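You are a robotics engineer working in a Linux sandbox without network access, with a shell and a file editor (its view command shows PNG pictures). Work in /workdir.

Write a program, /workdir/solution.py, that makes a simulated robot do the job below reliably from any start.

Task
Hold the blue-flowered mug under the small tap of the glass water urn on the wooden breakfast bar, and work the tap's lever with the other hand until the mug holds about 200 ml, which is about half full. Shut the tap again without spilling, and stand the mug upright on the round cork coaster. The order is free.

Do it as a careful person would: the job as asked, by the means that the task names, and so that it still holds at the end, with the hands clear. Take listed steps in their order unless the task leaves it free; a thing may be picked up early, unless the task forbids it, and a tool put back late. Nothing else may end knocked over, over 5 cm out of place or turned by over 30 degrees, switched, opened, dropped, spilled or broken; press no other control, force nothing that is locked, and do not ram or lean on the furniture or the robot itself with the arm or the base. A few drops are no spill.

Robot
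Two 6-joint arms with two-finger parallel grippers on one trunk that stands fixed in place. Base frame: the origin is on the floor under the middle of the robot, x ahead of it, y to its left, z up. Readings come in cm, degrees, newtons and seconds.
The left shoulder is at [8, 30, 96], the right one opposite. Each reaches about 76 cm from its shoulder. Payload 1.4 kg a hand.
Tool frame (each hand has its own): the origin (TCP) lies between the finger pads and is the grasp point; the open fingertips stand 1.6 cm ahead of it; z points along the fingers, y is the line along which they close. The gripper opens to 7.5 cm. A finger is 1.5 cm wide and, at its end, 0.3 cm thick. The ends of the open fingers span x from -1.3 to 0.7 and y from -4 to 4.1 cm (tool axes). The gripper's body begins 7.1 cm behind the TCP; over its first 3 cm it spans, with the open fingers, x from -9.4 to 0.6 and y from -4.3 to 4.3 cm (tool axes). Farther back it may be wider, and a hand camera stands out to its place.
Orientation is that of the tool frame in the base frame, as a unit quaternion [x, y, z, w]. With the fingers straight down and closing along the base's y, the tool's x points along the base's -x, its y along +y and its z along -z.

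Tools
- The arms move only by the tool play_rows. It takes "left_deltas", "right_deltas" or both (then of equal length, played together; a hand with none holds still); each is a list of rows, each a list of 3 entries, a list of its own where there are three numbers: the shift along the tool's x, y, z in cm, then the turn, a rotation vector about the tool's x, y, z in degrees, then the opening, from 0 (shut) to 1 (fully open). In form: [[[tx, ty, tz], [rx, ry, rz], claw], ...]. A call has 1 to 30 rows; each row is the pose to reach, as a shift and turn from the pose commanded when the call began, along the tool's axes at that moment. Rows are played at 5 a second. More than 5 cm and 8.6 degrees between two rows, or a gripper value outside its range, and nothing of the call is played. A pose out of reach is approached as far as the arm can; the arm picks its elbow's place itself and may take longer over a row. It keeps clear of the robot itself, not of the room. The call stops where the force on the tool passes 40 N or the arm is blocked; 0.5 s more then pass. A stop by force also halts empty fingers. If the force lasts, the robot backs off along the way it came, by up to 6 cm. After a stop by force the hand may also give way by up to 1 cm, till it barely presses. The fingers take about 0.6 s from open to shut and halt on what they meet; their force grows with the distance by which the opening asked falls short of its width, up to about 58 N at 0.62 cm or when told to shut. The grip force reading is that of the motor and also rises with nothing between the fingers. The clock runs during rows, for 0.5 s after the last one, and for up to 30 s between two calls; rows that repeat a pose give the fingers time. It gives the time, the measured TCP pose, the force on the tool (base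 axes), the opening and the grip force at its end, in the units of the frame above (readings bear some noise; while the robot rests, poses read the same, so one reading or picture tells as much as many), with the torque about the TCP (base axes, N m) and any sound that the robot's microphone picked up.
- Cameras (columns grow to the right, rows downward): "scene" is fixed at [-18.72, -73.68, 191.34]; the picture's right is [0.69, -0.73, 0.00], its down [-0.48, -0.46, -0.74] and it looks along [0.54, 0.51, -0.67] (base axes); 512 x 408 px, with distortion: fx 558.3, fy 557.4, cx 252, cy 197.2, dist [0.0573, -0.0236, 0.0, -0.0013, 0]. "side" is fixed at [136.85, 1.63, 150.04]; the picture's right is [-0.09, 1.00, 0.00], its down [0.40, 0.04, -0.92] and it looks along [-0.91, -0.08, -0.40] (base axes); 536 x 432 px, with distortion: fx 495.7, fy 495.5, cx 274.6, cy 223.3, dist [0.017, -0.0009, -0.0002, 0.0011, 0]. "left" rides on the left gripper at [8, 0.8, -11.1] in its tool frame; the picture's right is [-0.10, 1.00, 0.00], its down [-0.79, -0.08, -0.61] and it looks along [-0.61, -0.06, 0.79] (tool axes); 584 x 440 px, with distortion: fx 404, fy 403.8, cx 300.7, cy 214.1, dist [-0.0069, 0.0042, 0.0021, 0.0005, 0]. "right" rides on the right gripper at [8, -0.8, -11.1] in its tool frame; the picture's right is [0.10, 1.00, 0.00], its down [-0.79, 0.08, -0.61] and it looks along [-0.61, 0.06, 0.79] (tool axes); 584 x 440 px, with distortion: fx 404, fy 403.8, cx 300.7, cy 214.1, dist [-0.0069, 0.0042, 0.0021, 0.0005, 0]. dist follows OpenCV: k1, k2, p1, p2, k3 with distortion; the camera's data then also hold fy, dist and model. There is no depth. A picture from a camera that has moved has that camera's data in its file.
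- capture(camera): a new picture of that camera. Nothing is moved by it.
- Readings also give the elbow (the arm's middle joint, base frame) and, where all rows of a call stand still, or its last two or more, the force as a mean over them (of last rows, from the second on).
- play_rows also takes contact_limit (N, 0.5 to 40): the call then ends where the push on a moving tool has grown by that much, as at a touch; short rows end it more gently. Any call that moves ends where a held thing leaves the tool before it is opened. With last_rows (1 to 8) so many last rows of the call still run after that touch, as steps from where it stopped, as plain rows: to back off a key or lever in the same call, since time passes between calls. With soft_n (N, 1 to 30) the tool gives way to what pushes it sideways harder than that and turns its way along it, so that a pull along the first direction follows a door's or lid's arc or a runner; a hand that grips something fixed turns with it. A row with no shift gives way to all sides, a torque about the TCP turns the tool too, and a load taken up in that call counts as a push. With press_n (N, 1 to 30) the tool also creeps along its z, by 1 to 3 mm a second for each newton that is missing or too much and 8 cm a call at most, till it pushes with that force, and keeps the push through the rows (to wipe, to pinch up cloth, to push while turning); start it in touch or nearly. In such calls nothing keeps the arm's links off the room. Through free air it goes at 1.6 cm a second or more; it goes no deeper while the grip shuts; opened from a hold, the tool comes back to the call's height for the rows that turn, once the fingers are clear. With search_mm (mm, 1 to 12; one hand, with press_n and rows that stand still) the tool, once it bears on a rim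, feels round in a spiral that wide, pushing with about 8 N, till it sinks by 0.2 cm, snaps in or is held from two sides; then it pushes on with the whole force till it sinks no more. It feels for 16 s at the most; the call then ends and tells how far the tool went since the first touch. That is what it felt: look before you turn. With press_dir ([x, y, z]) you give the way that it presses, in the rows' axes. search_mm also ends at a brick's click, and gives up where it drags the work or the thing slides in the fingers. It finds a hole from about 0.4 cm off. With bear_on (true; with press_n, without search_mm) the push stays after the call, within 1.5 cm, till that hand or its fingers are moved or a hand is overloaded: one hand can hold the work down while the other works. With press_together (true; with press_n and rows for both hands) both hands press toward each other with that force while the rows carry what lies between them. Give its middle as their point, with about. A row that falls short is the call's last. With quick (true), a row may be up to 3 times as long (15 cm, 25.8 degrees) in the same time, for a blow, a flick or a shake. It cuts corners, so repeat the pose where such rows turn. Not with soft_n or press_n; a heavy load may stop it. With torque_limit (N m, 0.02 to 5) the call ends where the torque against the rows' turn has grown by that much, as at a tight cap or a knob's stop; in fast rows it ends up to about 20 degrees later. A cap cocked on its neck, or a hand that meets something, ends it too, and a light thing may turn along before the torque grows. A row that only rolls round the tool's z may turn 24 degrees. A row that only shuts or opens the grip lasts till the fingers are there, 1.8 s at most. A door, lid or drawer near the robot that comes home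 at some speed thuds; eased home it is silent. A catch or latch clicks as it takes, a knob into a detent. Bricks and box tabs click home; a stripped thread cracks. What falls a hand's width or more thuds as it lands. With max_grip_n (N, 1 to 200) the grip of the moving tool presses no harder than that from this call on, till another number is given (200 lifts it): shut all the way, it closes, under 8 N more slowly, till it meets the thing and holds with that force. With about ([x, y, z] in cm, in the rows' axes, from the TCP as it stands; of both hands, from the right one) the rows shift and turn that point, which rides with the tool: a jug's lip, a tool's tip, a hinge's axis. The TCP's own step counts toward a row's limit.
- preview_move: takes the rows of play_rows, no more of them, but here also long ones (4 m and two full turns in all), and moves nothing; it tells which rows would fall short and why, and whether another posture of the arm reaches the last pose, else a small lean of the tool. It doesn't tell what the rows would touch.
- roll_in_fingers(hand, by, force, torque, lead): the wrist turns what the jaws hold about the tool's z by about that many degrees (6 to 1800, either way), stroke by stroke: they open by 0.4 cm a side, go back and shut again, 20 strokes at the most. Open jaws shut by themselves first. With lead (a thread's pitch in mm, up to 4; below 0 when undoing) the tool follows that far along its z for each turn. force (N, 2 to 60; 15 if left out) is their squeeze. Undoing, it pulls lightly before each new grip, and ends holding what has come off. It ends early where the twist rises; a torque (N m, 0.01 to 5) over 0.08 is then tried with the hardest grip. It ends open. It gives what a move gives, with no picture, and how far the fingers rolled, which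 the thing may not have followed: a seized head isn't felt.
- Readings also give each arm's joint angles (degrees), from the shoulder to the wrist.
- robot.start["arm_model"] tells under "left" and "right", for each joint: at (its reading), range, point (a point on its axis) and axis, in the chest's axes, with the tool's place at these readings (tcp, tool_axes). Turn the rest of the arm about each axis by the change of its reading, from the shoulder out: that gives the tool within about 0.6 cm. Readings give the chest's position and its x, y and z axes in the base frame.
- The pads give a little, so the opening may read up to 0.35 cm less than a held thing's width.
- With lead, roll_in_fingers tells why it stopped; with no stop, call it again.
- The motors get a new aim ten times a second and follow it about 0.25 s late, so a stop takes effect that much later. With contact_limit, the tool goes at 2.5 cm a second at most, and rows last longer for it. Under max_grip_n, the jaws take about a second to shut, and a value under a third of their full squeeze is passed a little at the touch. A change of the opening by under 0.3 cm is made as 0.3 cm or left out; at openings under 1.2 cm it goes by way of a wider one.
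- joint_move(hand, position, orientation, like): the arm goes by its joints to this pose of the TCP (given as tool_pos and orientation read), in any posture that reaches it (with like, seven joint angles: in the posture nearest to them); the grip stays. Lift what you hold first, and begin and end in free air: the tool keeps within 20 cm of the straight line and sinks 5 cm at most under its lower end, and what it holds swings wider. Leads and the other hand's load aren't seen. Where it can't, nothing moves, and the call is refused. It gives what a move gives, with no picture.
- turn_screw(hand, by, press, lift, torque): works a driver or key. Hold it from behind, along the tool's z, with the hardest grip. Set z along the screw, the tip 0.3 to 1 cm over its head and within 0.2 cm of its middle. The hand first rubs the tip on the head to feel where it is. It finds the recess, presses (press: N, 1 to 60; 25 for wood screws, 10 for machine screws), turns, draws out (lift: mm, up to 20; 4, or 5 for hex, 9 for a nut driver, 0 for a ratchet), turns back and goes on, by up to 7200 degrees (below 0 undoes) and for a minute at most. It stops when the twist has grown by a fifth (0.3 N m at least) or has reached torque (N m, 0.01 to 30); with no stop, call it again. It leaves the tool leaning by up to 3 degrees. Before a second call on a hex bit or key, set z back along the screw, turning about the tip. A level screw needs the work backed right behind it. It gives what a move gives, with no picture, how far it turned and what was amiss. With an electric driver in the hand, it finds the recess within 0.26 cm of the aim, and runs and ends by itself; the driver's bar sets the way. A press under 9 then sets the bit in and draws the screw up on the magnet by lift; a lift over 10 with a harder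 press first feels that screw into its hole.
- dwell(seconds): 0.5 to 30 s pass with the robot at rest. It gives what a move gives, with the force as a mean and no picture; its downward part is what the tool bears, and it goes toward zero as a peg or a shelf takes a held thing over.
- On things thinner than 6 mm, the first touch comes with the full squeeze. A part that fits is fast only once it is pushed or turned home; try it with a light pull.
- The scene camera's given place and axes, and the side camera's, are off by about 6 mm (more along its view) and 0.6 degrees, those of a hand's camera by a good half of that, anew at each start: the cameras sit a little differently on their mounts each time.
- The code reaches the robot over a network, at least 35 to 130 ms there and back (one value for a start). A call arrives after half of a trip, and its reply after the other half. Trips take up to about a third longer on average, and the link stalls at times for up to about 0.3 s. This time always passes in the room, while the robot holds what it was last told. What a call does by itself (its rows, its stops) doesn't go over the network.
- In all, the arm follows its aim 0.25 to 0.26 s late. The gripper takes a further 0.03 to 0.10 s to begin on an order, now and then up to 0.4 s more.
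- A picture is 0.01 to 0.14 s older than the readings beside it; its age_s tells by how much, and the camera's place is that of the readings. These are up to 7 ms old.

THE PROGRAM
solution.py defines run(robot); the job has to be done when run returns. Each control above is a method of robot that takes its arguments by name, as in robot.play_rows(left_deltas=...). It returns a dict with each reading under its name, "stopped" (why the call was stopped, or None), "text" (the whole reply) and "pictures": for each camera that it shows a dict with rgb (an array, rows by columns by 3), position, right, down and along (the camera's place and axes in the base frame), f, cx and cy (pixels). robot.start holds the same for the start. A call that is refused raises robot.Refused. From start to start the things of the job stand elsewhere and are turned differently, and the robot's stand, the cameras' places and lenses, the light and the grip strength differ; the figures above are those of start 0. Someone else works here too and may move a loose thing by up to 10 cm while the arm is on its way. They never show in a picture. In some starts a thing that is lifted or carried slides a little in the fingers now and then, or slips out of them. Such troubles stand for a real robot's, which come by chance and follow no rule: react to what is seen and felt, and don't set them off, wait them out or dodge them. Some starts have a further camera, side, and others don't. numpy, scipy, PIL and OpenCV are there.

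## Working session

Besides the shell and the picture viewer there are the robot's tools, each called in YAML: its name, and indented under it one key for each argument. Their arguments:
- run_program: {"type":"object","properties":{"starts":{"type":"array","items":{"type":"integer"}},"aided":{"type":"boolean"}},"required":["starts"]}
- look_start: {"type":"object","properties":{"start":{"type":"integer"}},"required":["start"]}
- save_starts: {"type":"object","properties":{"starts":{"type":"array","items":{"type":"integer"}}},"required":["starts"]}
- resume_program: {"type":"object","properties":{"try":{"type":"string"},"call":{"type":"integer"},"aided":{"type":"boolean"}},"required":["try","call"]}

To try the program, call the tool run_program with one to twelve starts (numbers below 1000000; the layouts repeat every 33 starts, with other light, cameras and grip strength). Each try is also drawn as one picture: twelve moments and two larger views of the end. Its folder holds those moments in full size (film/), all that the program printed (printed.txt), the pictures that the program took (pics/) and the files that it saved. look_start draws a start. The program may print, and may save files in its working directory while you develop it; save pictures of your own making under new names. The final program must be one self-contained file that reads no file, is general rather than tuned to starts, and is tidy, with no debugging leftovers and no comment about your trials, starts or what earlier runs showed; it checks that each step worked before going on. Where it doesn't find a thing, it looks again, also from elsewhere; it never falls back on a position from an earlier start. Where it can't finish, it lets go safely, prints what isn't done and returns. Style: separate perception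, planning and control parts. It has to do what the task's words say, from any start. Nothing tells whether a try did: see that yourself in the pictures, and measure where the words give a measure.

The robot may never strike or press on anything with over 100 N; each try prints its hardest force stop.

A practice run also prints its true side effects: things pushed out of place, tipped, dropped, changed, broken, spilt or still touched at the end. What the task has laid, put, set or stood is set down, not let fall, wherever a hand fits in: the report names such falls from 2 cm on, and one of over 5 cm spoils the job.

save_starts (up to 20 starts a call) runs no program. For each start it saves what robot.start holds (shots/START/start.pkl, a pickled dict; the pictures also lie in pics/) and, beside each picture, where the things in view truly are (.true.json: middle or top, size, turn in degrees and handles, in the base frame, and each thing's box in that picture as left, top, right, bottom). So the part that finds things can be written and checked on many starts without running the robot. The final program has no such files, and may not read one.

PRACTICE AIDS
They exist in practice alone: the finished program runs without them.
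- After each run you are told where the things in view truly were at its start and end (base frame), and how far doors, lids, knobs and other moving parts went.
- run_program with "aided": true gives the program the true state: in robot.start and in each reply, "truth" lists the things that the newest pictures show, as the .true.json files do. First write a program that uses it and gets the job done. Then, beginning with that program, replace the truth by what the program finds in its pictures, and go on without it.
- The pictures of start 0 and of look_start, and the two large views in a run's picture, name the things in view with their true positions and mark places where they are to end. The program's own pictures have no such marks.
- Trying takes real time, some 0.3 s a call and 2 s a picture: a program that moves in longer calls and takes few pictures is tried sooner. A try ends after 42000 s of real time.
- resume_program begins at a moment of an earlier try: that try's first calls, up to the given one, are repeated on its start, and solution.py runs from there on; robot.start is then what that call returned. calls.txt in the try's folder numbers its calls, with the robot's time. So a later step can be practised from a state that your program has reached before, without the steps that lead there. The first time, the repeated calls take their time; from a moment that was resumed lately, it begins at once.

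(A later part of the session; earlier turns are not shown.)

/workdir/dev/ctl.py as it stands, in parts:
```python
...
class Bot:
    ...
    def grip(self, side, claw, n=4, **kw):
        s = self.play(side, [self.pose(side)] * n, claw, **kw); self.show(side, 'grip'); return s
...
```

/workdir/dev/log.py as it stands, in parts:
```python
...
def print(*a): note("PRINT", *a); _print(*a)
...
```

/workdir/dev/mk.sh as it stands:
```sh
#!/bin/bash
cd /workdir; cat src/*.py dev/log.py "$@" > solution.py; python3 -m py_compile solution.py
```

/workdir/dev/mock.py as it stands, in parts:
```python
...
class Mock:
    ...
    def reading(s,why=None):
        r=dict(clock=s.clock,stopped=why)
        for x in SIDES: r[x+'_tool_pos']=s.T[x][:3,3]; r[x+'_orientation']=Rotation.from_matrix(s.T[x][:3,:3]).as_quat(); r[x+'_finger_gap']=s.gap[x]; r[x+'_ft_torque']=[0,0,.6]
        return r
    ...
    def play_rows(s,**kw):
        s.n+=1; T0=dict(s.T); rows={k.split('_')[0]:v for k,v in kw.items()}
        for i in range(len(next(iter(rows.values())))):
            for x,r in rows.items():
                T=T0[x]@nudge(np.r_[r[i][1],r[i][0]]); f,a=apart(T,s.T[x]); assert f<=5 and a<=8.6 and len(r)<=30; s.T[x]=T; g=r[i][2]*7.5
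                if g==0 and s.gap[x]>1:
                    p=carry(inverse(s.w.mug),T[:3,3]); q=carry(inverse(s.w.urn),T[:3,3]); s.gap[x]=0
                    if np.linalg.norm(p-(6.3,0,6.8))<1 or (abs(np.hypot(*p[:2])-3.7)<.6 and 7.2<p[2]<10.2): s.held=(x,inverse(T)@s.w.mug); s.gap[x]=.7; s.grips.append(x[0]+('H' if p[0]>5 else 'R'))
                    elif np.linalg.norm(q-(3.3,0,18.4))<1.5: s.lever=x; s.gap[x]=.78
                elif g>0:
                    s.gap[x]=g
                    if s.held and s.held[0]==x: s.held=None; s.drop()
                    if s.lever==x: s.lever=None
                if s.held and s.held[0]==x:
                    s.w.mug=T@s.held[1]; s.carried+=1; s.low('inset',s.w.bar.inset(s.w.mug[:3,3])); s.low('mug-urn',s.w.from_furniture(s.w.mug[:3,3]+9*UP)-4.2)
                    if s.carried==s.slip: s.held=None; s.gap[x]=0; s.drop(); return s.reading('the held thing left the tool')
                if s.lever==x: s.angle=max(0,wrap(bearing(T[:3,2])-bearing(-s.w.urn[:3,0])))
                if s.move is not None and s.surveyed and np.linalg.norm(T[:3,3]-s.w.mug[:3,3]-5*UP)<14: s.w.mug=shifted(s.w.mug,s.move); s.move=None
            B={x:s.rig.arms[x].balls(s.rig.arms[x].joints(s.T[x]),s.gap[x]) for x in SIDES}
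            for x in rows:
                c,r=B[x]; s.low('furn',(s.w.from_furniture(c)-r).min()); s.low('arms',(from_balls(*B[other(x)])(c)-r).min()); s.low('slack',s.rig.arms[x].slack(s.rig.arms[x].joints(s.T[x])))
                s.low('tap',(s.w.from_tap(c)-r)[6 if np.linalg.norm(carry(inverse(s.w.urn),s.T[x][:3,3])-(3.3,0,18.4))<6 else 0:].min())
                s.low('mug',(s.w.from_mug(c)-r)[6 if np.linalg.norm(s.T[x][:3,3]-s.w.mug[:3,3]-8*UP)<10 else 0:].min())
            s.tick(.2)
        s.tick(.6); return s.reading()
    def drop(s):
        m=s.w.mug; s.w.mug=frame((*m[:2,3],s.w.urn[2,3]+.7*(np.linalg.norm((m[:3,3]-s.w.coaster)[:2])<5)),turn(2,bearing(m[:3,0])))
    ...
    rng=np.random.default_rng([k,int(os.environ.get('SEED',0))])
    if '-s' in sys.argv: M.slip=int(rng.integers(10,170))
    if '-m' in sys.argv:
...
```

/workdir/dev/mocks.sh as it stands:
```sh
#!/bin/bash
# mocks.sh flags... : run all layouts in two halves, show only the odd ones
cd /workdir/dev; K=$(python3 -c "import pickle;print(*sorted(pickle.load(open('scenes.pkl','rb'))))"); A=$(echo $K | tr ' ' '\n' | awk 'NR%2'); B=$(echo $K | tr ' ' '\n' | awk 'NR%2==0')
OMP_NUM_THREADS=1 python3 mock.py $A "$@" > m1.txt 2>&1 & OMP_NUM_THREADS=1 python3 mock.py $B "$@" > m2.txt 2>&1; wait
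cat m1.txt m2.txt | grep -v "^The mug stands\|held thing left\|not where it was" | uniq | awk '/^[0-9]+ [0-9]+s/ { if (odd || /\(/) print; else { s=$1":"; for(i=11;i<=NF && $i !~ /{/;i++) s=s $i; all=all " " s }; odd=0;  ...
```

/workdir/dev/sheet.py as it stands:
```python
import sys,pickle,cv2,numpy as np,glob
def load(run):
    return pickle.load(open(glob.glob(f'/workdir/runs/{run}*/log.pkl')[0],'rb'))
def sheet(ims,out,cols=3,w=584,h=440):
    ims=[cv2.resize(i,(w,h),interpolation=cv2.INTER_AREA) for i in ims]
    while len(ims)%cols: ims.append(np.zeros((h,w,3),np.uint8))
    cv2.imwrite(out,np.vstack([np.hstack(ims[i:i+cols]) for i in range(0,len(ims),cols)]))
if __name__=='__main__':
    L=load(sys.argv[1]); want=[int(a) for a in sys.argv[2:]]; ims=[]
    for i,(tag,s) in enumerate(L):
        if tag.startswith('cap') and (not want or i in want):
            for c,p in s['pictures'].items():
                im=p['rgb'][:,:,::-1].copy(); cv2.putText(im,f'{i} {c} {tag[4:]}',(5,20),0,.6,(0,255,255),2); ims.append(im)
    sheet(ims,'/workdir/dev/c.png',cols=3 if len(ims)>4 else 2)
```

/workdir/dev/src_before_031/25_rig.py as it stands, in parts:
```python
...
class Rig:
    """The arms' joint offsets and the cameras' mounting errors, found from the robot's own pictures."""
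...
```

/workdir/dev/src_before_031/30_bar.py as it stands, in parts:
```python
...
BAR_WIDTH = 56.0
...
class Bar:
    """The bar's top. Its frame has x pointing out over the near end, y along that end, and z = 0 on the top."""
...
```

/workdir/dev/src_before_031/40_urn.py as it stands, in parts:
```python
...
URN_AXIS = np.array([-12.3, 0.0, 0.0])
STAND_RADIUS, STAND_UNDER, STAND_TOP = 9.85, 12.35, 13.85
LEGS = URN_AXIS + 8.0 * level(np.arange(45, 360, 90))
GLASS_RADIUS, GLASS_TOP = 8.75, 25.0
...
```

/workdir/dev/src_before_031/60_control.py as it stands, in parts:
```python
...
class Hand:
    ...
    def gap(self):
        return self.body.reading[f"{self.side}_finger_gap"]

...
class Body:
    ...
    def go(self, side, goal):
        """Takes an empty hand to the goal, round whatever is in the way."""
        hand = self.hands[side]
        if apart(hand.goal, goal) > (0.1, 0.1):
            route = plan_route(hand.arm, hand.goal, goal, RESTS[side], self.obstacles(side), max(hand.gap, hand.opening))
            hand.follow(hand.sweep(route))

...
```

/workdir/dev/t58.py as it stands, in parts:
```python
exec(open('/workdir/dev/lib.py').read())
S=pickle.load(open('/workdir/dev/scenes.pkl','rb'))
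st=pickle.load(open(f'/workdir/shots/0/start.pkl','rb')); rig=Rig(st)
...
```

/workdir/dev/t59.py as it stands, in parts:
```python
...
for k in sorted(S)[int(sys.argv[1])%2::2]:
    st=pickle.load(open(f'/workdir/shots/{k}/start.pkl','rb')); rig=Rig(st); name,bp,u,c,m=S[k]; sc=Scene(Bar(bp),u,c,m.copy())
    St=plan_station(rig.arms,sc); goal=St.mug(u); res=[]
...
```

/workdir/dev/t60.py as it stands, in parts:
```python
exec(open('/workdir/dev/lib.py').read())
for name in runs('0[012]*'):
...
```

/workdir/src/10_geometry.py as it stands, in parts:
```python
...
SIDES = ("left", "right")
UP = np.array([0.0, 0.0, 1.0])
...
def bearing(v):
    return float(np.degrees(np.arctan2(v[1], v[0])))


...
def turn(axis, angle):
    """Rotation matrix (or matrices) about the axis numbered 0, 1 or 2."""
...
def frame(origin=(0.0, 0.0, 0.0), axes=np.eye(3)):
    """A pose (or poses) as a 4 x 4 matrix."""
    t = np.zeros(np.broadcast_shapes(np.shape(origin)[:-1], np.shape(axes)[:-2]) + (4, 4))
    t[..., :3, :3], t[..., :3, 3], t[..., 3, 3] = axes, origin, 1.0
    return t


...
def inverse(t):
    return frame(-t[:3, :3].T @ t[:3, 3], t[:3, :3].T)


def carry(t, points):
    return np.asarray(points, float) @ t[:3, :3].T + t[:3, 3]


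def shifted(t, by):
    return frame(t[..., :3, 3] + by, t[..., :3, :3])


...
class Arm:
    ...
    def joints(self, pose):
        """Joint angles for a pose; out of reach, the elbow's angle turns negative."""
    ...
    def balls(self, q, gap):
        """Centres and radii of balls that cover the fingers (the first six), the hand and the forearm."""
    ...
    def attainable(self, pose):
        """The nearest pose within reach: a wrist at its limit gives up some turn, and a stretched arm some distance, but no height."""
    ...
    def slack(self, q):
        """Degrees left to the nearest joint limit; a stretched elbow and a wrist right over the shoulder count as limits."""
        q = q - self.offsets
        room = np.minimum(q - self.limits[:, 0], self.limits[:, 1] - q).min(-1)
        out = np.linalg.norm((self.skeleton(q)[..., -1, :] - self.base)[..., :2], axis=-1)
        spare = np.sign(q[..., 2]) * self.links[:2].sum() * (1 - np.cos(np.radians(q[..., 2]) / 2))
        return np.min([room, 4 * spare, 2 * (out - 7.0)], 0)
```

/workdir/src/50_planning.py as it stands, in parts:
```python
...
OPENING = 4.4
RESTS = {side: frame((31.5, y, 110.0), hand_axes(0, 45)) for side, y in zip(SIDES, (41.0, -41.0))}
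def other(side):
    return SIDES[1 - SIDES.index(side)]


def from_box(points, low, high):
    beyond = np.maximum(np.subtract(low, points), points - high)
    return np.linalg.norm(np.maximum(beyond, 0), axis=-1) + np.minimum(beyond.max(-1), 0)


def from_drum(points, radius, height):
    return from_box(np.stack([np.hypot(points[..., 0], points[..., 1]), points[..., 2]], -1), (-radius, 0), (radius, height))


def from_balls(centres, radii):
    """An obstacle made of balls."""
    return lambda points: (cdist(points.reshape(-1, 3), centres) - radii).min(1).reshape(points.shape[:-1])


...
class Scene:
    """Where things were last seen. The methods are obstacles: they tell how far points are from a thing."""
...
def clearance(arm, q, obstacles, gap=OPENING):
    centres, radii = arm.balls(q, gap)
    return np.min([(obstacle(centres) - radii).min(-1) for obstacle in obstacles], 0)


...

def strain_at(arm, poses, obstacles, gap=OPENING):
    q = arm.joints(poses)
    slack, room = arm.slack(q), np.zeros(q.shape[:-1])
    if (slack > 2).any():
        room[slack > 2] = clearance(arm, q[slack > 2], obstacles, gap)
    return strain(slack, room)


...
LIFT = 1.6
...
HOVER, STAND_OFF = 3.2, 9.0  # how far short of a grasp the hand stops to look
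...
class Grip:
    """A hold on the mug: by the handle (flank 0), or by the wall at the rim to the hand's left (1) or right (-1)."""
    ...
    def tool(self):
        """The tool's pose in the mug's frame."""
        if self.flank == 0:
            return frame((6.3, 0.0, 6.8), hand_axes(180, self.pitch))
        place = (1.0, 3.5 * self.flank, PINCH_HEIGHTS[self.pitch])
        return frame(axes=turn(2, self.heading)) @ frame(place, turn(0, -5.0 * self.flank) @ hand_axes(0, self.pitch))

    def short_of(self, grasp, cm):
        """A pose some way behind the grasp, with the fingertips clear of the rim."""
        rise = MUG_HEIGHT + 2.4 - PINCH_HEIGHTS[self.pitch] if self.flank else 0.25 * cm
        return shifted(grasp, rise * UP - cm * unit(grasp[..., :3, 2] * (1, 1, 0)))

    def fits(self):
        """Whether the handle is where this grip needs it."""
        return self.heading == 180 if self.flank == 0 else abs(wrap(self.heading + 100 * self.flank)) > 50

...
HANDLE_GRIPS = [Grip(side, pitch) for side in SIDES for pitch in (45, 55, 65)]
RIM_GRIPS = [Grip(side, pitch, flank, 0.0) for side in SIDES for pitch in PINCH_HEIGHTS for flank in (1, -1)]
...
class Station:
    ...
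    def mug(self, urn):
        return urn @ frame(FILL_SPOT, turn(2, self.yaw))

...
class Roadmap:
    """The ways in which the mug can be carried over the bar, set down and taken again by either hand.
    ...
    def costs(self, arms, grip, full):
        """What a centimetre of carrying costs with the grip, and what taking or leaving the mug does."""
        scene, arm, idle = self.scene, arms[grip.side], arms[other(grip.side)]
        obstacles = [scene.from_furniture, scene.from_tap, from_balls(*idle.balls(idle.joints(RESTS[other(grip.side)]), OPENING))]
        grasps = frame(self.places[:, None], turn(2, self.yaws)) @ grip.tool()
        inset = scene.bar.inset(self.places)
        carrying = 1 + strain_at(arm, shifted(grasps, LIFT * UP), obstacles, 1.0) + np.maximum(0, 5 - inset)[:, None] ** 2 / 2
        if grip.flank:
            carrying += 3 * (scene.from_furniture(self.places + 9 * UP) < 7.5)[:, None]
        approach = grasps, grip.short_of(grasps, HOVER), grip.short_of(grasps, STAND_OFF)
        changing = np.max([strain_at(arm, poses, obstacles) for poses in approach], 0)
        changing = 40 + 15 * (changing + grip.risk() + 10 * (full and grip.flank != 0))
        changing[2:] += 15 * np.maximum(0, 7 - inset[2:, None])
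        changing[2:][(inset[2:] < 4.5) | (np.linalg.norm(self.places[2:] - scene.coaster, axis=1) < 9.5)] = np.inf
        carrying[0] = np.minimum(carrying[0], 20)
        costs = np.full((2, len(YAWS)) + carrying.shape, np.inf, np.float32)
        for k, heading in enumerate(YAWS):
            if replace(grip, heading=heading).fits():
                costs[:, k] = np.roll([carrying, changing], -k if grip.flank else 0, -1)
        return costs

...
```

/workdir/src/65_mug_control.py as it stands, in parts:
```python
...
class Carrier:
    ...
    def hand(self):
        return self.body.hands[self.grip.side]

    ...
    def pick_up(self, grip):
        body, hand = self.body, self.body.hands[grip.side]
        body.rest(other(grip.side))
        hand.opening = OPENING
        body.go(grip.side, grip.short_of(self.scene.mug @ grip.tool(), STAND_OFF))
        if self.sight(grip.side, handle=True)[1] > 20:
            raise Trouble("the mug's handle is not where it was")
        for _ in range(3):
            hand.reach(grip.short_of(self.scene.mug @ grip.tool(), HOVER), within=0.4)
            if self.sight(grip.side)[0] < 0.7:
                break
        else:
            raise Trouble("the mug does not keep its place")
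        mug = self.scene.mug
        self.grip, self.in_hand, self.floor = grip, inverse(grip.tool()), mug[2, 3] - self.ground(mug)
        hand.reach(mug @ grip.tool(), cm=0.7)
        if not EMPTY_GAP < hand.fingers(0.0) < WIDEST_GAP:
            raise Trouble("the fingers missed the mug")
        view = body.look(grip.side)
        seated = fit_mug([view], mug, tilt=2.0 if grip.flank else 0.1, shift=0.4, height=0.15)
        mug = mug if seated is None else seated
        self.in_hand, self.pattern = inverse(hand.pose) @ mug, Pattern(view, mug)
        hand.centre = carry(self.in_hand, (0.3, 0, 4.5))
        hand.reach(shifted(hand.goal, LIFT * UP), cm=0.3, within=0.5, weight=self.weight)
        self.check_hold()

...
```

```bash
cd /workdir/dev; cat > t61.py <<'EOF'
exec(open('/workdir/dev/lib.py').read())
S=pickle.load(open('/workdir/dev/scenes.pkl','rb'))
def exact(sc):
    def f(points):
        slab = from_box(carry(inverse(sc.bar.pose), points), (-200, -BAR_WIDTH / 2, -100), (0, BAR_WIDTH / 2, 0.3)); l=carry(inverse(sc.urn),points)
        return np.min([slab,from_drum(l-URN_AXIS-STAND_UNDER*UP,STAND_RADIUS,1.5),from_drum(l-URN_AXIS-STAND_UNDER*UP,GLASS_RADIUS,GLASS_TOP-STAND_UNDER)]+[from_drum(l-g,1.1,13) for g in LEGS],0)
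    return f
for k,x,y in ((8,62,-24),(10,74,6),(10,77,2),(10,72,5),(10,79,2),(10,75,1),(23,72,-25),(23,67,-21),(31,77,-29)):
    st=pickle.load(open(f'/workdir/shots/{k}/start.pkl','rb')); rig=Rig(st); name,bp,u,c,m=S[k]; m=m.copy(); m[:2,3]=x,y; sc=Scene(Bar(bp),u,c,m); out=[]
    for g in [Grip(s,p) for s in SIDES for p in (35,45,55,65,75)]+[replace(g,heading=h) for g in RIM_GRIPS for h in np.arange(0,360,5.)]:
        if not g.fits(): continue
        arm=rig.arms[g.side]; P=sc.mug@g.tool(); poses=np.array([P,g.short_of(P,HOVER),g.short_of(P,STAND_OFF),shifted(P,LIFT*UP)])
        q=arm.joints(poses); sl=arm.slack(q).min(); r=clearance(arm,q,[sc.from_furniture,sc.from_tap]).min(); r2=clearance(arm,q,[exact(sc),sc.from_tap]).min()
        out.append((min(sl/4,r2),g.side[0],g.pitch,g.flank,g.heading,round(sl/4,1),round(r,1),round(r2,1)))
    print(k,x,y,round(bearing(m[:3,0])),[o[1:] for o in sorted(out)[::-1][:3]])
EOF
python3 t61.py | sed 's/np.float64//g'
```

```text
8 62 -24 -32 [('r', 74, -1, (10.0), (11.4), (0.6), (0.6)), ('r', 74, -1, (15.0), (12.3), (0.4), (0.5)), ('r', 74, -1, (20.0), (12.5), (0.2), (0.5))]
10 74 6 22 [('l', 74, -1, (305.0), (-3.8), (-3.6), (-2.5)), ('l', 74, -1, (300.0), (-3.8), (-4.2), (-3.1)), ('l', 74, -1, (310.0), (-4.1), (-3.1), (-2.0))]
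10 77 2 22 [('l', 74, -1, (300.0), (-10.4), (-2.9), (-1.8)), ('l', 74, 1, (330.0), (-10.4), (-4.1), (-3.0)), ('l', 74, 1, (335.0), (-10.4), (-2.9), (-1.9))]
10 72 5 22 [('l', 74, -1, (310.0), (-0.2), (-1.3), (-1.1)), ('l', 74, -1, (315.0), (-1.1), (-0.8), (-0.8)), ('l', 74, -1, (305.0), (-0.0), (-1.8), (-1.3))]
10 79 2 22 [('l', 74, -1, (300.0), (-12.5), (-3.8), (-2.7)), ('l', 74, 1, (335.0), (-12.5), (-4.2), (-3.1)), ('l', 74, 1, (330.0), (-12.5), (-5.4), (-4.3))]
10 75 1 22 [('l', 74, -1, (300.0), (-8.4), (-0.9), (0.1)), ('l', 74, 1, (330.0), (-8.4), (-2.0), (-1.7)), ('l', 74, 1, (335.0), (-8.5), (-0.8), (-0.7))]
23 72 -25 -78 [('r', 74, 1, (125.0), (1.6), (0.7), (0.7)), ('r', 74, 1, (130.0), (0.6), (0.9), (1.0)), ('r', 74, 1, (120.0), (2.3), (0.2), (0.2))]
23 67 -21 -78 [('r', 74, 1, (145.0), (1.4), (-2.3), (-1.1)), ('r', 62, 1, (140.0), (-0.3), (-2.7), (-1.6)), ('r', 62, 1, (135.0), (0.9), (-3.1), (-1.6))]
31 77 -29 -80 [('r', 74, 1, (95.0), (-0.3), (2.6), (2.6)), ('r', 74, 1, (100.0), (-0.4), (2.6), (2.6)), ('r', 74, 1, (90.0), (-0.8), (2.6), (2.6))]
```

```bash
cd /workdir; python3 - <<'EOF'
def sub(f,a,b):
    t=open(f).read(); assert t.count(a)==1,(f,a,t.count(a)); open(f,'w').write(t.replace(a,b))
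sub('src/50_planning.py','''def strain_at(arm, poses, obstacles, gap=OPENING):
    q = arm.joints(poses)
    slack, room = arm.slack(q), np.zeros(q.shape[:-1])
    if (slack > 2).any():
        room[slack > 2] = clearance(arm, q[slack > 2], obstacles, gap)
''','''def strain_at(arm, poses, obstacles, gap=OPENING, leeway=0.0):
    """The strain of an arm at tool poses; the leeway is taken off the margins for reach and room."""
    q = arm.joints(poses)
    slack, room = arm.slack(q) + 4 * leeway, np.zeros(q.shape[:-1])
    if (slack > 2).any():
        room[slack > 2] = clearance(arm, q[slack > 2], obstacles, gap) + leeway
''')
sub('src/50_planning.py','''        approach = grasps, grip.short_of(grasps, HOVER), grip.short_of(grasps, STAND_OFF)
        changing = np.max([strain_at(arm, poses, obstacles) for poses in approach], 0)
''','''        approach = np.array([grasps, grip.short_of(grasps, HOVER), grip.short_of(grasps, STAND_OFF)])
        changing = np.array([strain_at(arm, poses, obstacles) for poses in approach]).max(0)
        changing[0] = np.minimum(changing[0], 50 + strain_at(arm, approach[:, 0], obstacles, leeway=1.0).max(0))
''')
EOF
cd dev; (OMP_NUM_THREADS=1 python3 t59.py 0 > a.txt & OMP_NUM_THREADS=1 python3 t59.py 1 > b.txt; wait; cat a.txt b.txt); SEED=5 ./mocks.sh -m;  SEED=5 ./mocks.sh -s
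```

```text
10 first from [70. -2.] to [74.  6.] yaw 22 from axis 11.1 inset 12.4
10 first from [70. -2.] to [77.  2.] yaw 22 from axis 15.0 inset 9.0
10 first from [70. -2.] to [72.  5.] yaw 22 from axis 11.9 inset 11.5
10 first from [70. -2.] to [79.  2.] yaw 22 from axis 15.7 inset 9.1
10 first from [70. -2.] to [75.  1.] yaw 22 from axis 16.1 inset 7.7
10 first from [70. -2.] to [74.  5.] yaw 22 from axis 11.9 inset 11.6
6 140
23 first from [ 63. -28.] to [ 67. -21.] yaw -78 from axis 11.9 inset 16.8
1 140
Could not fill the mug this time, as there is no free way for the hand.
12 241s calls 81 pics 61 water 197 off 0.0 rR lH {'furn': 3.0, 'arms': 2.6, 'slack': 9.6, 'tap': (0.9, 24), 'mug': 1.5, 'inset': 5.8, 'mug-urn': 1.0} 6
22 195s calls 64 pics 48 water 201 off 0.0 lH {'furn': 3.5, 'arms': 3.3, 'slack': 8.8, 'tap': 2.8, 'mug': (0.8, 11), 'inset': 3.9, 'mug-urn': 1.0} 3
30 214s calls 76 pics 57 water 201 off 0.0 rH lH {'furn': 3.3, 'arms': 2.9, 'slack': 10.9, 'tap': 3.0, 'mug': (-0.1, 1), 'inset': 9.5, 'mug-urn': 1.0} 5
 0:rRlH 2:rRlH 4:rHlH 6:rHlH 8:rRrHlH 10:lRlHrHlH 14:rHlH 16:rRrRlH 18:rRlHrHlH 20:rHlH 27:rRrHlH 1:rRlH 3:rHlH 5:rRlH 7:rHlH 9:rRrHlH 11:rRrHlH 13:rHlH 15:rRrHlH 17:rRlH 19:rRrHlH 21:rRrHlH 23:rRrHlH 29:rRrHlH 31:rRrHlH
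22 256s calls 93 pics 70 water 201 off 0.0 lH rR lH {'furn': 1.8, 'arms': 3.3, 'slack': 2.5, 'tap': (-0.4, 40), 'mug': 1.1, 'inset': 3.9, 'mug-urn': 1.0} 4
27 261s calls 98 pics 74 water 205 off 0.0 rR rH rH lH {'furn': (0.3, 40), 'arms': 1.7, 'slack': 4.9, 'tap': 2.7, 'mug': 1.1, 'inset': 4.1, 'mug-urn': 1.0} 5
30 223s calls 81 pics 58 water 198 off 0.0 rH lH lH {'furn': 3.3, 'arms': 2.9, 'slack': 10.9, 'tap': 3.0, 'mug': (-0.1, 1), 'inset': 3.3, 'mug-urn': 1.0} 5
 0:rRlHlH 2:rHlHlH 4:rHlH 6:rHlHlH 8:rRrRrHlH 10:rRlRrHrHlH 12:rRrRlH 14:rHrHlH 16:rRrRlH 18:rRrRrHlH 20:rHlHlH 1:rRlHlH 3:rHrHlH 5:rRlHlH 7:rHlHlH 9:rRrHlHlH 11:rRrHlHlH 13:lH 15:rRrHrHlH 17:rRlHlH 19:rRrHlH 21:rRlHrHrHlH 23:rRrHlH 29:rRrHlHlH 31:rRrHlHlH
```

```bash
cd /workdir/dev; SEED=5 python3 mock.py 22 -s -v 2>&1 | cut -c1-250; SEED=5 python3 mock.py 27 -s -v 2>&1 | cut -c1-250; diff -r src_before_031 ../src | grep -c '^[<>]'
```

```text
   station (np.float64(1.071526725057347), Station(grip=Grip(side='left', pitch=65, flank=0, heading=180.0), yaw=np.float64(-85.0), pitch=80, angle=35))
   legs 114 [('l', 65, 0, 180, [53.0, 6.0], 108)]
Could not fill the mug this time, as a move ended early (the held thing left the tool).
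   station (np.float64(1.071526725057347), Station(grip=Grip(side='left', pitch=65, flank=0, heading=180.0), yaw=np.float64(-85.0), pitch=80, angle=35))
   legs 1490 [('r', 62, -1, 285, [56.0, -15.0], 125), ('l', 65, 0, 180, [53.0, 6.0], 110)]
   legs 103 [('l', 65, 0, 180, [53.0, 6.0], 110)]
   legs 80 [('l', 65, 0, 180, [52.0, 24.0], 125)]
The mug stands on the coaster with about 201 ml of water.
22 256s calls 93 pics 70 water 201 off 0.0 lH rR lH {'furn': 1.8, 'arms': 3.3, 'slack': 2.5, 'tap': (-0.4, 40), 'mug': 1.1, 'inset': 3.9, 'mug-urn': 1.0} 5
   station (np.float64(8.061009274984528), Station(grip=Grip(side='right', pitch=65, flank=0, heading=180.0), yaw=np.float64(105.0), pitch=80, angle=35))
   legs 223 [('r', 50, -1, 255, [51.0, -25.0], 150), ('r', 65, 0, 180, [56.0, -5.0], -120)]
   legs 89 [('r', 65, 0, 180, [56.0, -5.0], -120)]
Could not fill the mug this time, as a move ended early (the held thing left the tool).
   station (np.float64(8.061009274984528), Station(grip=Grip(side='right', pitch=65, flank=0, heading=180.0), yaw=np.float64(105.0), pitch=80, angle=35))
   legs 836 [('r', 65, 0, 180, [56.0, -5.0], -118)]
   legs 184 [('r', 65, 0, 180, [56.0, -5.0], 167), ('l', 55, 0, 180, [70.0, 8.0], 167)]
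   legs 110 [('l', 55, 0, 180, [70.0, 8.0], 167)]
The mug stands on the coaster with about 205 ml of water.
27 261s calls 98 pics 74 water 205 off 0.0 rR rH rH lH {'furn': (0.3, 40), 'arms': 1.7, 'slack': 4.9, 'tap': 2.7, 'mug': 1.1, 'inset': 4.1, 'mug-urn': 1.0} 5
79
```

```bash
cd /workdir/dev; cat > t62.py <<'EOF'
import sys
src=open('/workdir/dev/mock.py').read()
head,tail=src.split("args=[a for")
exec(head)
_fl=Roadmap.first_leg
def fl(self,grip,goals):
    if grip is None:
        sc=self.scene; print('mug',sc.mug[:3,3],round(bearing(sc.mug[:3,0])))
        for g in HANDLE_GRIPS:
            arm=M.rig.arms[g.side]; P=sc.mug@g.tool(); poses=np.array([P,g.short_of(P,HOVER),g.short_of(P,6),g.short_of(P,STAND_OFF)]); q=arm.joints(poses); idle=M.rig.arms[other(g.side)]
            if arm.slack(q)[0]>0: print('  ',g.side,g.pitch,arm.slack(q).round(1),clearance(arm,q,[sc.from_furniture]).round(1),clearance(arm,q,[sc.from_tap]).round(1),clearance(arm,q,[from_balls(*idle.balls(idle.joints(RESTS[other(g.side)]),OPENING))]).round(1),q[-1].round())
    return _fl(self,grip,goals)
Roadmap.first_leg=fl
exec("args=[a for"+tail)
EOF
SEED=5 python3 t62.py 22 27 -s 2>&1 | cut -c1-200
```

```text
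mug [ 60.54 -14.59  94.72] 168
   left 65 [ 7.4 14.9 20.9 26.7] [5.5 6.3 7.  7.9] [12.7 12.5 12.9 13.4] [21.8 20.9 20.5 20.3] [-55.  31.  59.  33.  39. -22.]
   right 45 [24.  29.7 34.  37.7] [5.3 6.1 6.8 7.7] [12.4 12.1 12.5 12.8] [41.4 41.1 41.  39.6] [ 33.  13.  70.  62. -30.  35.]
   right 55 [39.1 44.5 46.9 44.5] [5.3 6.1 6.8 7.8] [12.  12.3 12.7 13.1] [41.3 41.2 40.1 38.6] [ 36.   7.  83.  46. -38.  33.]
   right 65 [45.7 43.1 40.5 37.5] [5.5 6.3 7.  7.9] [12.2 12.5 12.9 13.4] [41.3 40.5 39.2 37.3] [ 39.   2.  95.  29. -45.  27.]
Could not fill the mug this time, as a move ended early (the held thing left the tool).
mug [52.67  6.15 94.72] 95
   left 45 [  4.3  -0.1  -6.9 -19.1] [2.7 4.7 6.7 9.3] [ 3.7  6.9  9.7 13.1] [46.6 48.  49.5 52. ] [  0.  55.  -8. 121. -45.  83.]
   left 55 [ 11.2   8.8   0.5 -10.3] [3.2 5.2 5.9 6.9] [ 5.5  8.7 11.2 14. ] [46.9 48.3 49.7 51.7] [  3.  47.  19. 112. -55.  87.]
   left 65 [18.7 14.7  4.9 -8.9] [1.9 2.7 3.4 4.3] [ 6.7  9.2 11.5 13.9] [47.2 48.6 50.2 52.3] [  6.  46.  26. 111. -65.  93.]
mug [ 56.05 -14.87  94.72] 125
   left 55 [13.  21.9 29.2 36.5] [5.3 6.1 6.5 7.4] [3.7 3.4 3.3 2.4] [29.7 30.9 32.2 33.7] [-33.  20.  69.  38. -18.  13.]
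   left 65 [28.6 37.7 45.2 52.7] [3.7 5.6 6.7 7.6] [3.1 3.6 3.  2. ] [30.4 31.5 32.7 34.2] [-32.  14.  84.  19. -21.  10.]
The mug stands on the coaster with about 201 ml of water.
22 256s calls 93 pics 70 water 201 off 0.0 lH rR lH {'furn': 1.8, 'arms': 3.3, 'slack': 2.5, 'tap': (-0.4, 40), 'mug': 1.1, 'inset': 3.9, 'mug-urn': 1.0} 5
mug [ 52.7  -32.1   94.87] 120
   right 45 [16.2  9.9  3.9 -3.1] [0.8 2.4 4.4 7. ] [7.6 6.6 5.8 5.3] [43.7 42.7 41.7 40.5] [ 28.  30.  44. 105. -45.  88.]
   right 55 [22.7 14.   5.7 -3.6] [2.1 4.2 6.2 7.5] [6.2 5.1 4.3 4.7] [42.9 41.8 40.8 39.4] [ 32.  30.  47. 105. -55.  93.]
   right 65 [18.2 17.1  5.4 -7.2] [1.7 3.1 5.2 7.6] [4.9 3.8 3.8 5.3] [42.2 41.1 40.  37. ] [ 35.  32.  50. 109. -65. 101.]
mug [ 51.18 -25.19  94.87] 150
   left 65 [ 9.4 18.  25.1 32.1] [4.4 6.1 6.8 7.6] [13.5 14.4 15.7 17.2] [14.2 14.3 14.7 15.5] [-63.  27.  65.  27.  30. -16.]
   right 45 [42.6 38.2 33.6 27.8] [5.1 5.9 6.6 7.4] [12.3 13.1 14.4 16.1] [43.1 43.  41.5 38.6] [ 34.  -1.  83.  74. -40.  56.]
   right 55 [40.4 37.4 34.8 32.2] [5.2 6.  6.7 7.5] [13.  14.1 15.3 16.7] [43.2 41.7 39.8 37.5] [ 39.  -4.  91.  66. -50.  56.]
   right 65 [32.3 28.6 25.3 21.9] [4.4 6.1 6.8 7.6] [13.5 14.4 15.7 17.2] [42.3 40.3 38.2 35.1] [ 43.  -7.  99.  56. -60.  54.]
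Could not fill the mug this time, as a move ended early (the held thing left the tool).
mug [55.51 -5.25 94.87] -118
   right 45 [21.5 25.7 28.5 30.8] [-1.4  0.6  2.8  4.8] [ 2.8  5.9  8.6 11.5] [43.9 44.4 44.8 45.2] [  5.  17.  63.  70.  36. -47.]
   right 55 [35.4 39.  39.4 37.1] [0.  1.6 3.4 5.5] [ 4.5  7.4 10.1 12.7] [44.1 44.6 44.9 45.2] [  2.  12.  75.  57.  45. -44.]
   right 65 [37.1 34.2 31.5 28.6] [0.3 2.  3.2 4. ] [ 5.5  8.1 10.4 12.8] [44.3 44.7 44.9 45.1] [ -1.   8.  86.  41.  53. -39.]
mug [55.51 -5.25 94.87] 167
   left 45 [14.1 21.1 26.7 32.1] [ 5.1  6.4  8.1 10.2] [ 2.5  5.6  8.4 11.4] [29.3 28.7 28.4 28.4] [-49.  18.  65.  59.  24. -27.]
   left 55 [29.8 36.8 42.3 47.4] [ 5.2  6.4  8.1 10.3] [ 4.3  7.4 10.1 13.1] [29.2 28.8 28.8 29. ] [-51.  11.  79.  42.  30. -24.]
   left 65 [45.3 51.2 49.1 46.7] [ 5.3  6.5  8.2 10.3] [ 6.   9.1 11.8 14.3] [29.3 29.3 29.5 28.6] [-53.   6.  92.  23.  35. -19.]
   right 45 [17.1 20.3 22.4 23.8] [ 5.1  6.4  8.1 10.2] [ 2.5  5.6  8.4 11.4] [32.8 30.6 28.9 27.2] [ 49.  23.  56.  77. -39.  53.]
   right 55 [29.9 32.5 33.9 33.8] [ 5.2  6.4  8.1 10.3] [ 4.3  7.4 10.1 13.1] [31.3 29.3 27.8 26.3] [ 52.  18.  67.  65. -48.  52.]
   right 65 [32.5 29.7 27.2 24.6] [ 5.3  6.5  8.2 10.3] [ 6.   9.1 11.8 14.3] [30.3 28.5 27.  25.6] [ 55.  14.  78.  50. -57.  47.]
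The mug stands on the coaster with about 205 ml of water.
27 261s calls 98 pics 74 water 205 off 0.0 rR rH rH lH {'furn': (0.3, 40), 'arms': 1.7, 'slack': 4.9, 'tap': 2.7, 'mug': 1.1, 'inset': 4.1, 'mug-urn': 1.0} 5
```

```bash
cd /workdir; python3 - <<'EOF'
def sub(f,a,b):
    t=open(f).read(); assert t.count(a)==1,(f,a,t.count(a)); open(f,'w').write(t.replace(a,b))
sub('src/50_planning.py','''def strain_at(arm, poses, obstacles, gap=OPENING, leeway=0.0):
    """The strain of an arm at tool poses; the leeway is taken off the margins for reach and room."""
    q = arm.joints(poses)
    slack, room = arm.slack(q) + 4 * leeway, np.zeros(q.shape[:-1])
    if (slack > 2).any():
        room[slack > 2] = clearance(arm, q[slack > 2], obstacles, gap) + leeway
''','''def strain_at(arm, poses, obstacles, gap=OPENING, less_slack=0.0, less_room=0.0):
    """The strain of an arm at tool poses, where it may do with less slack and less room than usual."""
    q = arm.joints(poses)
    slack, room = arm.slack(q) + less_slack, np.zeros(q.shape[:-1])
    if (slack > 2).any():
        room[slack > 2] = clearance(arm, q[slack > 2], obstacles, gap) + less_room
''')
sub('src/50_planning.py','''        changing[0] = np.minimum(changing[0], 50 + strain_at(arm, approach[:, 0], obstacles, leeway=1.0).max(0))
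''','''        last_resort = 20 + strain_at(arm, approach[:, 0], obstacles, less_slack=np.array([[4], [4], [20]]), less_room=1.0)
        changing[0] = np.minimum(changing[0], last_resort.max(0))
''')
sub('src/65_mug_control.py','''        body.go(grip.side, grip.short_of(self.scene.mug @ grip.tool(), STAND_OFF))
''','''        body.go(grip.side, hand.arm.attainable(grip.short_of(self.scene.mug @ grip.tool(), STAND_OFF)))
''')
sub('dev/mock.py',"if s.carried==s.slip:","if s.carried==s.slip or s.water>s.wslip:\n                        s.wslip=1e9; s.w.mug=s.w.mug@frame(s.jit[:3],turn(2,s.jit[3]))\n                    if s.carried==s.slip or s.wslip==1e9:\n                        s.wslip=2e9\n                        if True:")
t=open('dev/mock.py').read()
t=t.replace("if True: s.held=None; s.gap[x]=0; s.drop(); return s.reading('the held thing left the tool')","s.held=None; s.gap[x]=0; s.drop(); return s.reading('the held thing left the tool')")
t=t.replace("    if '-s' in sys.argv: M.slip","    M.wslip=40 if '-t' in sys.argv else 185 if '-u' in sys.argv else 2e9; M.jit=rng.uniform(-1,1,4)*(1.2,1.2,0,8)\n    if '-s' in sys.argv: M.slip")
open('dev/mock.py','w').write(t)
EOF
cd dev; SEED=1 ./mocks.sh -t;  SEED=2 ./mocks.sh -u
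```

```text
0 246s calls 88 pics 65 water 196 off 0.0 rR lH lH {'furn': 1.8, 'arms': 2.2, 'slack': 7.7, 'tap': 3.0, 'mug': (0.4, 45), 'inset': 4.8, 'mug-urn': 1.0} 6
2 235s calls 87 pics 61 water 205 off 0.0 rH lH lH {'furn': 1.4, 'arms': 3.3, 'slack': 11.0, 'tap': 1.8, 'mug': (0.3, 44), 'inset': 6.9, 'mug-urn': 1.0} 5
8 293s calls 111 pics 82 water 203 off 0.0 rR rH lR rH lH {'furn': 1.2, 'arms': 2.3, 'slack': 1.6, 'tap': (0.6, 51), 'mug': 1.2, 'inset': 3.9, 'mug-urn': (0.8, 52)} 7
10 313s calls 117 pics 84 water 202 off 0.0 rR lR rH rH lH {'furn': 2.2, 'arms': 1.8, 'slack': 3.6, 'tap': 1.9, 'mug': 1.2, 'inset': 4.8, 'mug-urn': (0.2, 67)} 8
12 265s calls 97 pics 71 water 205 off 0.0 rR rR lH lH {'furn': 1.4, 'arms': 2.6, 'slack': 6.7, 'tap': 2.9, 'mug': 1.2, 'inset': 5.9, 'mug-urn': (0.9, 64)} 6
16 317s calls 121 pics 93 water 205 off 0.0 rR rR lH lR lH {'furn': 2.4, 'arms': 2.0, 'slack': 2.4, 'tap': (0.1, 71), 'mug': (0.3, 57), 'inset': 2.4, 'mug-urn': (0.0, 67)} 6
18 296s calls 112 pics 86 water 195 off 0.0 rR lH rH rH lH {'furn': (0.2, 65), 'arms': 1.7, 'slack': 10.9, 'tap': 3.0, 'mug': 1.2, 'inset': 3.8, 'mug-urn': (0.3, 67)} 7
20 231s calls 85 pics 61 water 205 off 0.0 rH lH lH {'furn': 1.8, 'arms': 3.7, 'slack': 1.9, 'tap': 2.6, 'mug': (0.9, 43), 'inset': 6.1, 'mug-urn': 1.0} 5
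22 207s calls 72 pics 51 water 205 off 0.0 lH lH {'furn': 1.9, 'arms': 3.3, 'slack': 2.5, 'tap': 3.0, 'mug': 1.0, 'inset': 3.9, 'mug-urn': (0.2, 40)} 4
27 261s calls 98 pics 74 water 205 off 0.0 rR rH rH lH {'furn': (-0.4, 50), 'arms': 1.7, 'slack': 4.9, 'tap': 2.7, 'mug': (0.9, 41), 'inset': 4.0, 'mug-urn': 1.0} 5
30 230s calls 85 pics 59 water 205 off 0.0 rH lH lH {'furn': 1.7, 'arms': 2.9, 'slack': 10.9, 'tap': 2.9, 'mug': (-0.1, 1), 'inset': 3.3, 'mug-urn': (0.5, 52)} 6
3 231s calls 84 pics 60 water 204 off 0.0 rH lH lH {'furn': 1.5, 'arms': 2.2, 'slack': 8.7, 'tap': 4.0, 'mug': 1.2, 'inset': 4.2, 'mug-urn': (0.6, 52)} 6
5 243s calls 89 pics 63 water 205 off 0.0 rR lH lH {'furn': 2.4, 'arms': 2.0, 'slack': 2.1, 'tap': 2.5, 'mug': (0.9, 45), 'inset': 3.5, 'mug-urn': 1.0} 5
7 235s calls 85 pics 61 water 205 off 0.0 rH lH lH {'furn': 1.9, 'arms': 1.3, 'slack': 1.7, 'tap': 4.0, 'mug': (0.5, 42), 'inset': 9.0, 'mug-urn': (0.6, 52)} 6
9 258s calls 96 pics 72 water 195 off 0.0 rR rH lH lH {'furn': 2.2, 'arms': 2.2, 'slack': 9.3, 'tap': 4.0, 'mug': (0.7, 55), 'inset': 9.2, 'mug-urn': 1.0} 7
13 196s calls 68 pics 48 water 196 off 0.0 lH lH {'furn': 1.8, 'arms': 2.2, 'slack': 3.0, 'tap': 2.6, 'mug': 1.1, 'inset': 4.5, 'mug-urn': (0.9, 39)} 4
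15 257s calls 95 pics 70 water 205 off 0.0 rR rH lH lH {'furn': 1.7, 'arms': 1.8, 'slack': 1.6, 'tap': 3.7, 'mug': (0.6, 53), 'inset': 3.9, 'mug-urn': (0.1, 63)} 6
17 234s calls 84 pics 61 water 195 off 0.0 rR lH lH {'furn': 1.8, 'arms': 2.6, 'slack': 9.7, 'tap': 3.7, 'mug': 1.4, 'inset': 4.1, 'mug-urn': (0.4, 54)} 6
19 280s calls 107 pics 81 water 204 off 0.0 rR rH lR rH lH {'furn': (0.3, 39), 'arms': 1.7, 'slack': 10.0, 'tap': (0.1, 49), 'mug': (0.5, 40), 'inset': 6.3, 'mug-urn': (0.6, 51)} 8
21 316s calls 115 pics 84 water 202 off 0.0 rR lH rH rH lH {'furn': 1.2, 'arms': 3.0, 'slack': 5.0, 'tap': 2.8, 'mug': (0.5, 57), 'inset': 6.8, 'mug-urn': 1.0} 8
23 260s calls 97 pics 72 water 196 off 0.0 rR rH lH lH {'furn': 1.8, 'arms': 3.3, 'slack': 5.9, 'tap': 3.3, 'mug': (0.9, 55), 'inset': 6.8, 'mug-urn': 1.0} 6
29 262s calls 98 pics 72 water 196 off 0.0 rR rH lH lH {'furn': 1.8, 'arms': 2.9, 'slack': 9.1, 'tap': 2.9, 'mug': (0.7, 55), 'inset': 2.2, 'mug-urn': (0.3, 65)} 5
31 260s calls 97 pics 73 water 196 off 0.0 rR rH lH lH {'furn': 1.8, 'arms': 2.9, 'slack': 1.6, 'tap': 3.5, 'mug': 1.1, 'inset': 4.1, 'mug-urn': (0.7, 68)} 7
 4:rHlHlRlH 6:rHlHlH 14:rHlHlH 1:rRlHlH 11:rRrHlHlH
0 266s calls 98 pics 69 water 200 off 0.0 rR lH lH {'furn': 1.8, 'arms': 2.2, 'slack': 3.4, 'tap': 3.0, 'mug': (0.6, 57), 'inset': 4.8, 'mug-urn': (0.5, 67)} 7
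2 232s calls 85 pics 61 water 191 off 0.0 rH lH lH {'furn': 1.4, 'arms': 3.3, 'slack': 11.0, 'tap': 1.8, 'mug': (0.4, 56), 'inset': 6.9, 'mug-urn': 1.0} 5
6 235s calls 85 pics 62 water 191 off 0.0 rH lH lH {'furn': 1.8, 'arms': 1.8, 'slack': 11.0, 'tap': 3.6, 'mug': 1.3, 'inset': 6.0, 'mug-urn': (0.7, 64)} 6
8 284s calls 108 pics 76 water 199 off 0.0 rR rH rH lH {'furn': (0.5, 64), 'arms': 2.3, 'slack': 5.0, 'tap': 3.3, 'mug': (0.8, 55), 'inset': 3.9, 'mug-urn': (0.9, 67)} 6
10 329s calls 126 pics 88 water 199 off 0.0 rR lR rH rH lH {'furn': 2.2, 'arms': 1.8, 'slack': 3.6, 'tap': 1.9, 'mug': 1.2, 'inset': 4.8, 'mug-urn': (0.4, 82)} 9
12 262s calls 96 pics 71 water 191 off 0.0 rR rR lH lH {'furn': 1.4, 'arms': 2.6, 'slack': 6.7, 'tap': 2.9, 'mug': (0.7, 66), 'inset': 5.9, 'mug-urn': (-0.0, 77)} 6
14 237s calls 86 pics 62 water 191 off 0.0 rH lH lH {'furn': 1.9, 'arms': 2.0, 'slack': 2.2, 'tap': 2.5, 'mug': 1.0, 'inset': 4.0, 'mug-urn': (0.8, 66)} 5
16 265s calls 98 pics 73 water 191 off 0.0 rR rR lH lH {'furn': 2.4, 'arms': 2.0, 'slack': 2.4, 'tap': 2.0, 'mug': (0.6, 69), 'inset': 2.2, 'mug-urn': 1.0} 5
18 295s calls 112 pics 86 water 190 off 0.0 rR lH rH rH lH {'furn': (0.3, 67), 'arms': 1.7, 'slack': 10.9, 'tap': 3.0, 'mug': 1.1, 'inset': 3.8, 'mug-urn': (0.9, 78)} 6
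22 203s calls 71 pics 51 water 191 off 0.0 lH lH {'furn': 1.9, 'arms': 3.3, 'slack': 2.5, 'tap': 3.0, 'mug': (0.4, 42), 'inset': 3.9, 'mug-urn': 1.0} 4
27 259s calls 97 pics 74 water 191 off 0.0 rR rH rH lH {'furn': (0.3, 52), 'arms': 1.7, 'slack': 4.9, 'tap': 2.7, 'mug': (0.6, 53), 'inset': 3.3, 'mug-urn': 1.0} 5
30 230s calls 84 pics 60 water 190 off 0.0 rH lH lH {'furn': 1.7, 'arms': 2.9, 'slack': 1.8, 'tap': 3.0, 'mug': (-0.1, 1), 'inset': 3.3, 'mug-urn': (0.6, 66)} 6
1 223s calls 82 pics 59 water 191 off 0.0 rR lH lH {'furn': 2.0, 'arms': 2.6, 'slack': 6.5, 'tap': 4.0, 'mug': (0.7, 54), 'inset': 5.5, 'mug-urn': (0.9, 66)} 6
5 239s calls 87 pics 63 water 191 off 0.0 rR lH lH {'furn': 2.4, 'arms': 2.0, 'slack': 2.1, 'tap': 2.5, 'mug': 1.4, 'inset': 3.5, 'mug-urn': (0.9, 68)} 5
7 230s calls 83 pics 60 water 191 off 0.0 rH lH lH {'furn': 1.9, 'arms': 1.3, 'slack': 7.5, 'tap': 4.0, 'mug': 1.3, 'inset': 9.0, 'mug-urn': (0.7, 65)} 5
9 279s calls 106 pics 76 water 199 off 0.0 rR rH lH lH {'furn': 2.2, 'arms': 2.2, 'slack': 10.4, 'tap': 4.0, 'mug': 1.4, 'inset': 9.2, 'mug-urn': (0.6, 78)} 7
11 281s calls 106 pics 76 water 200 off 0.0 rR rH lH lH {'furn': 2.0, 'arms': 1.8, 'slack': 5.6, 'tap': 3.8, 'mug': (0.5, 66), 'inset': 5.5, 'mug-urn': 1.0} 7
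13 217s calls 78 pics 52 water 200 off 0.0 lH lH {'furn': 1.8, 'arms': 2.2, 'slack': 3.0, 'tap': 2.6, 'mug': (0.8, 41), 'inset': 4.5, 'mug-urn': 1.0} 5
15 255s calls 94 pics 70 water 191 off 0.0 rR rH lH lH {'furn': 1.7, 'arms': 1.8, 'slack': 10.9, 'tap': 3.7, 'mug': 1.1, 'inset': 3.9, 'mug-urn': (0.9, 76)} 6
19 251s calls 94 pics 71 water 191 off 0.0 rR rH rH lH {'furn': (0.3, 51), 'arms': 1.7, 'slack': 10.0, 'tap': 2.7, 'mug': (0.9, 52), 'inset': 6.3, 'mug-urn': 1.0} 7
21 335s calls 124 pics 88 water 199 off 0.0 rR lH rH rH lH {'furn': (0.1, 81), 'arms': 3.0, 'slack': 5.0, 'tap': 2.8, 'mug': 1.1, 'inset': 6.8, 'mug-urn': (0.6, 82)} 8
23 257s calls 96 pics 72 water 190 off 0.0 rR rH lH lH {'furn': 1.8, 'arms': 3.3, 'slack': 5.9, 'tap': 3.3, 'mug': (0.9, 67), 'inset': 6.8, 'mug-urn': 1.0} 5
 4:rHlHlH 20:rHlHlH 3:rHlHlH 17:rRlHlH 29:rRrHlHlH 31:rRrHlHlH
```

```bash
cd /workdir; dev/mk.sh; cat dev/summ.py
```

```text
import sys,re,glob,os
import numpy as np
for d in sorted(sum([glob.glob(f'/workdir/runs/{a}*') for a in sys.argv[1:]],[])):
    t=open(d+'/out.txt').read(); job=t[t.find('station ('):]
    f=lambda pat,s=job: [float(x) for x in re.findall(pat,s)]
    grips=''.join(f"{a[0]}{p}{'H' if k=='0' else 'R'} " for a,p,k in re.findall(r"pick_up Grip\(side='(\w+)', pitch=(\d+), flank=(-?\d)",job))
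    st=re.search(r"station \(([\d.]+).*?side='(\w+)', pitch=(\d+).*?yaw=(\S+), pitch=(\d+), angle=(\d+)",t)
    print(os.path.basename(d),grips,'| st',st and (round(float(st[1]),1),st[2][0],st[3],st[4],st[5],st[6]),'| cal',re.findall(r"calibrate \{'left': (\d+), 'right': (\d+)",t))
    print('   water',[(l,w[:5],e) for l,w,e in re.findall(r'inspect \((\S+), (\S+)\) expected (\d+)',job)],'lines',re.findall(r'water (\[\(.*?\])',job))
    hm=re.findall(r"fit_mug \['(?:left|right)'\] \[.*?\] ([\d.]+) (\d+) ([\d.]+)",job)
    print('   urn',sorted(f(r'fit_urn .*?\] ([\d.]+) \d+\n'))[:3],'mug',sorted((float(a),int(b),float(c)) for a,b,c in hm)[:3],'china',sorted(float(c) for a,b,c in hm)[:2],'pat',sorted(f(r'pattern \[.*?\] (\S+) '))[:3],'coaster',re.findall(r'fit_coaster .*?\] (\S+ \d+)\n',job),
          'end',[round(float(np.hypot(*(np.array(a.split(),float)-np.array(b.split(),float))[:2])),1) for a,b in re.findall(r'coaster_in \[(.*?)\] mug \[(.*?)\]',job)], 'stopT',re.findall(r'swing \S+ -> -\S+ got \S+ T \[\S+ \S+ (\S+)\]',job))
    for x in re.findall(r'(?:SOUND|STOP) .*',t): print('    ',x[:150])
```

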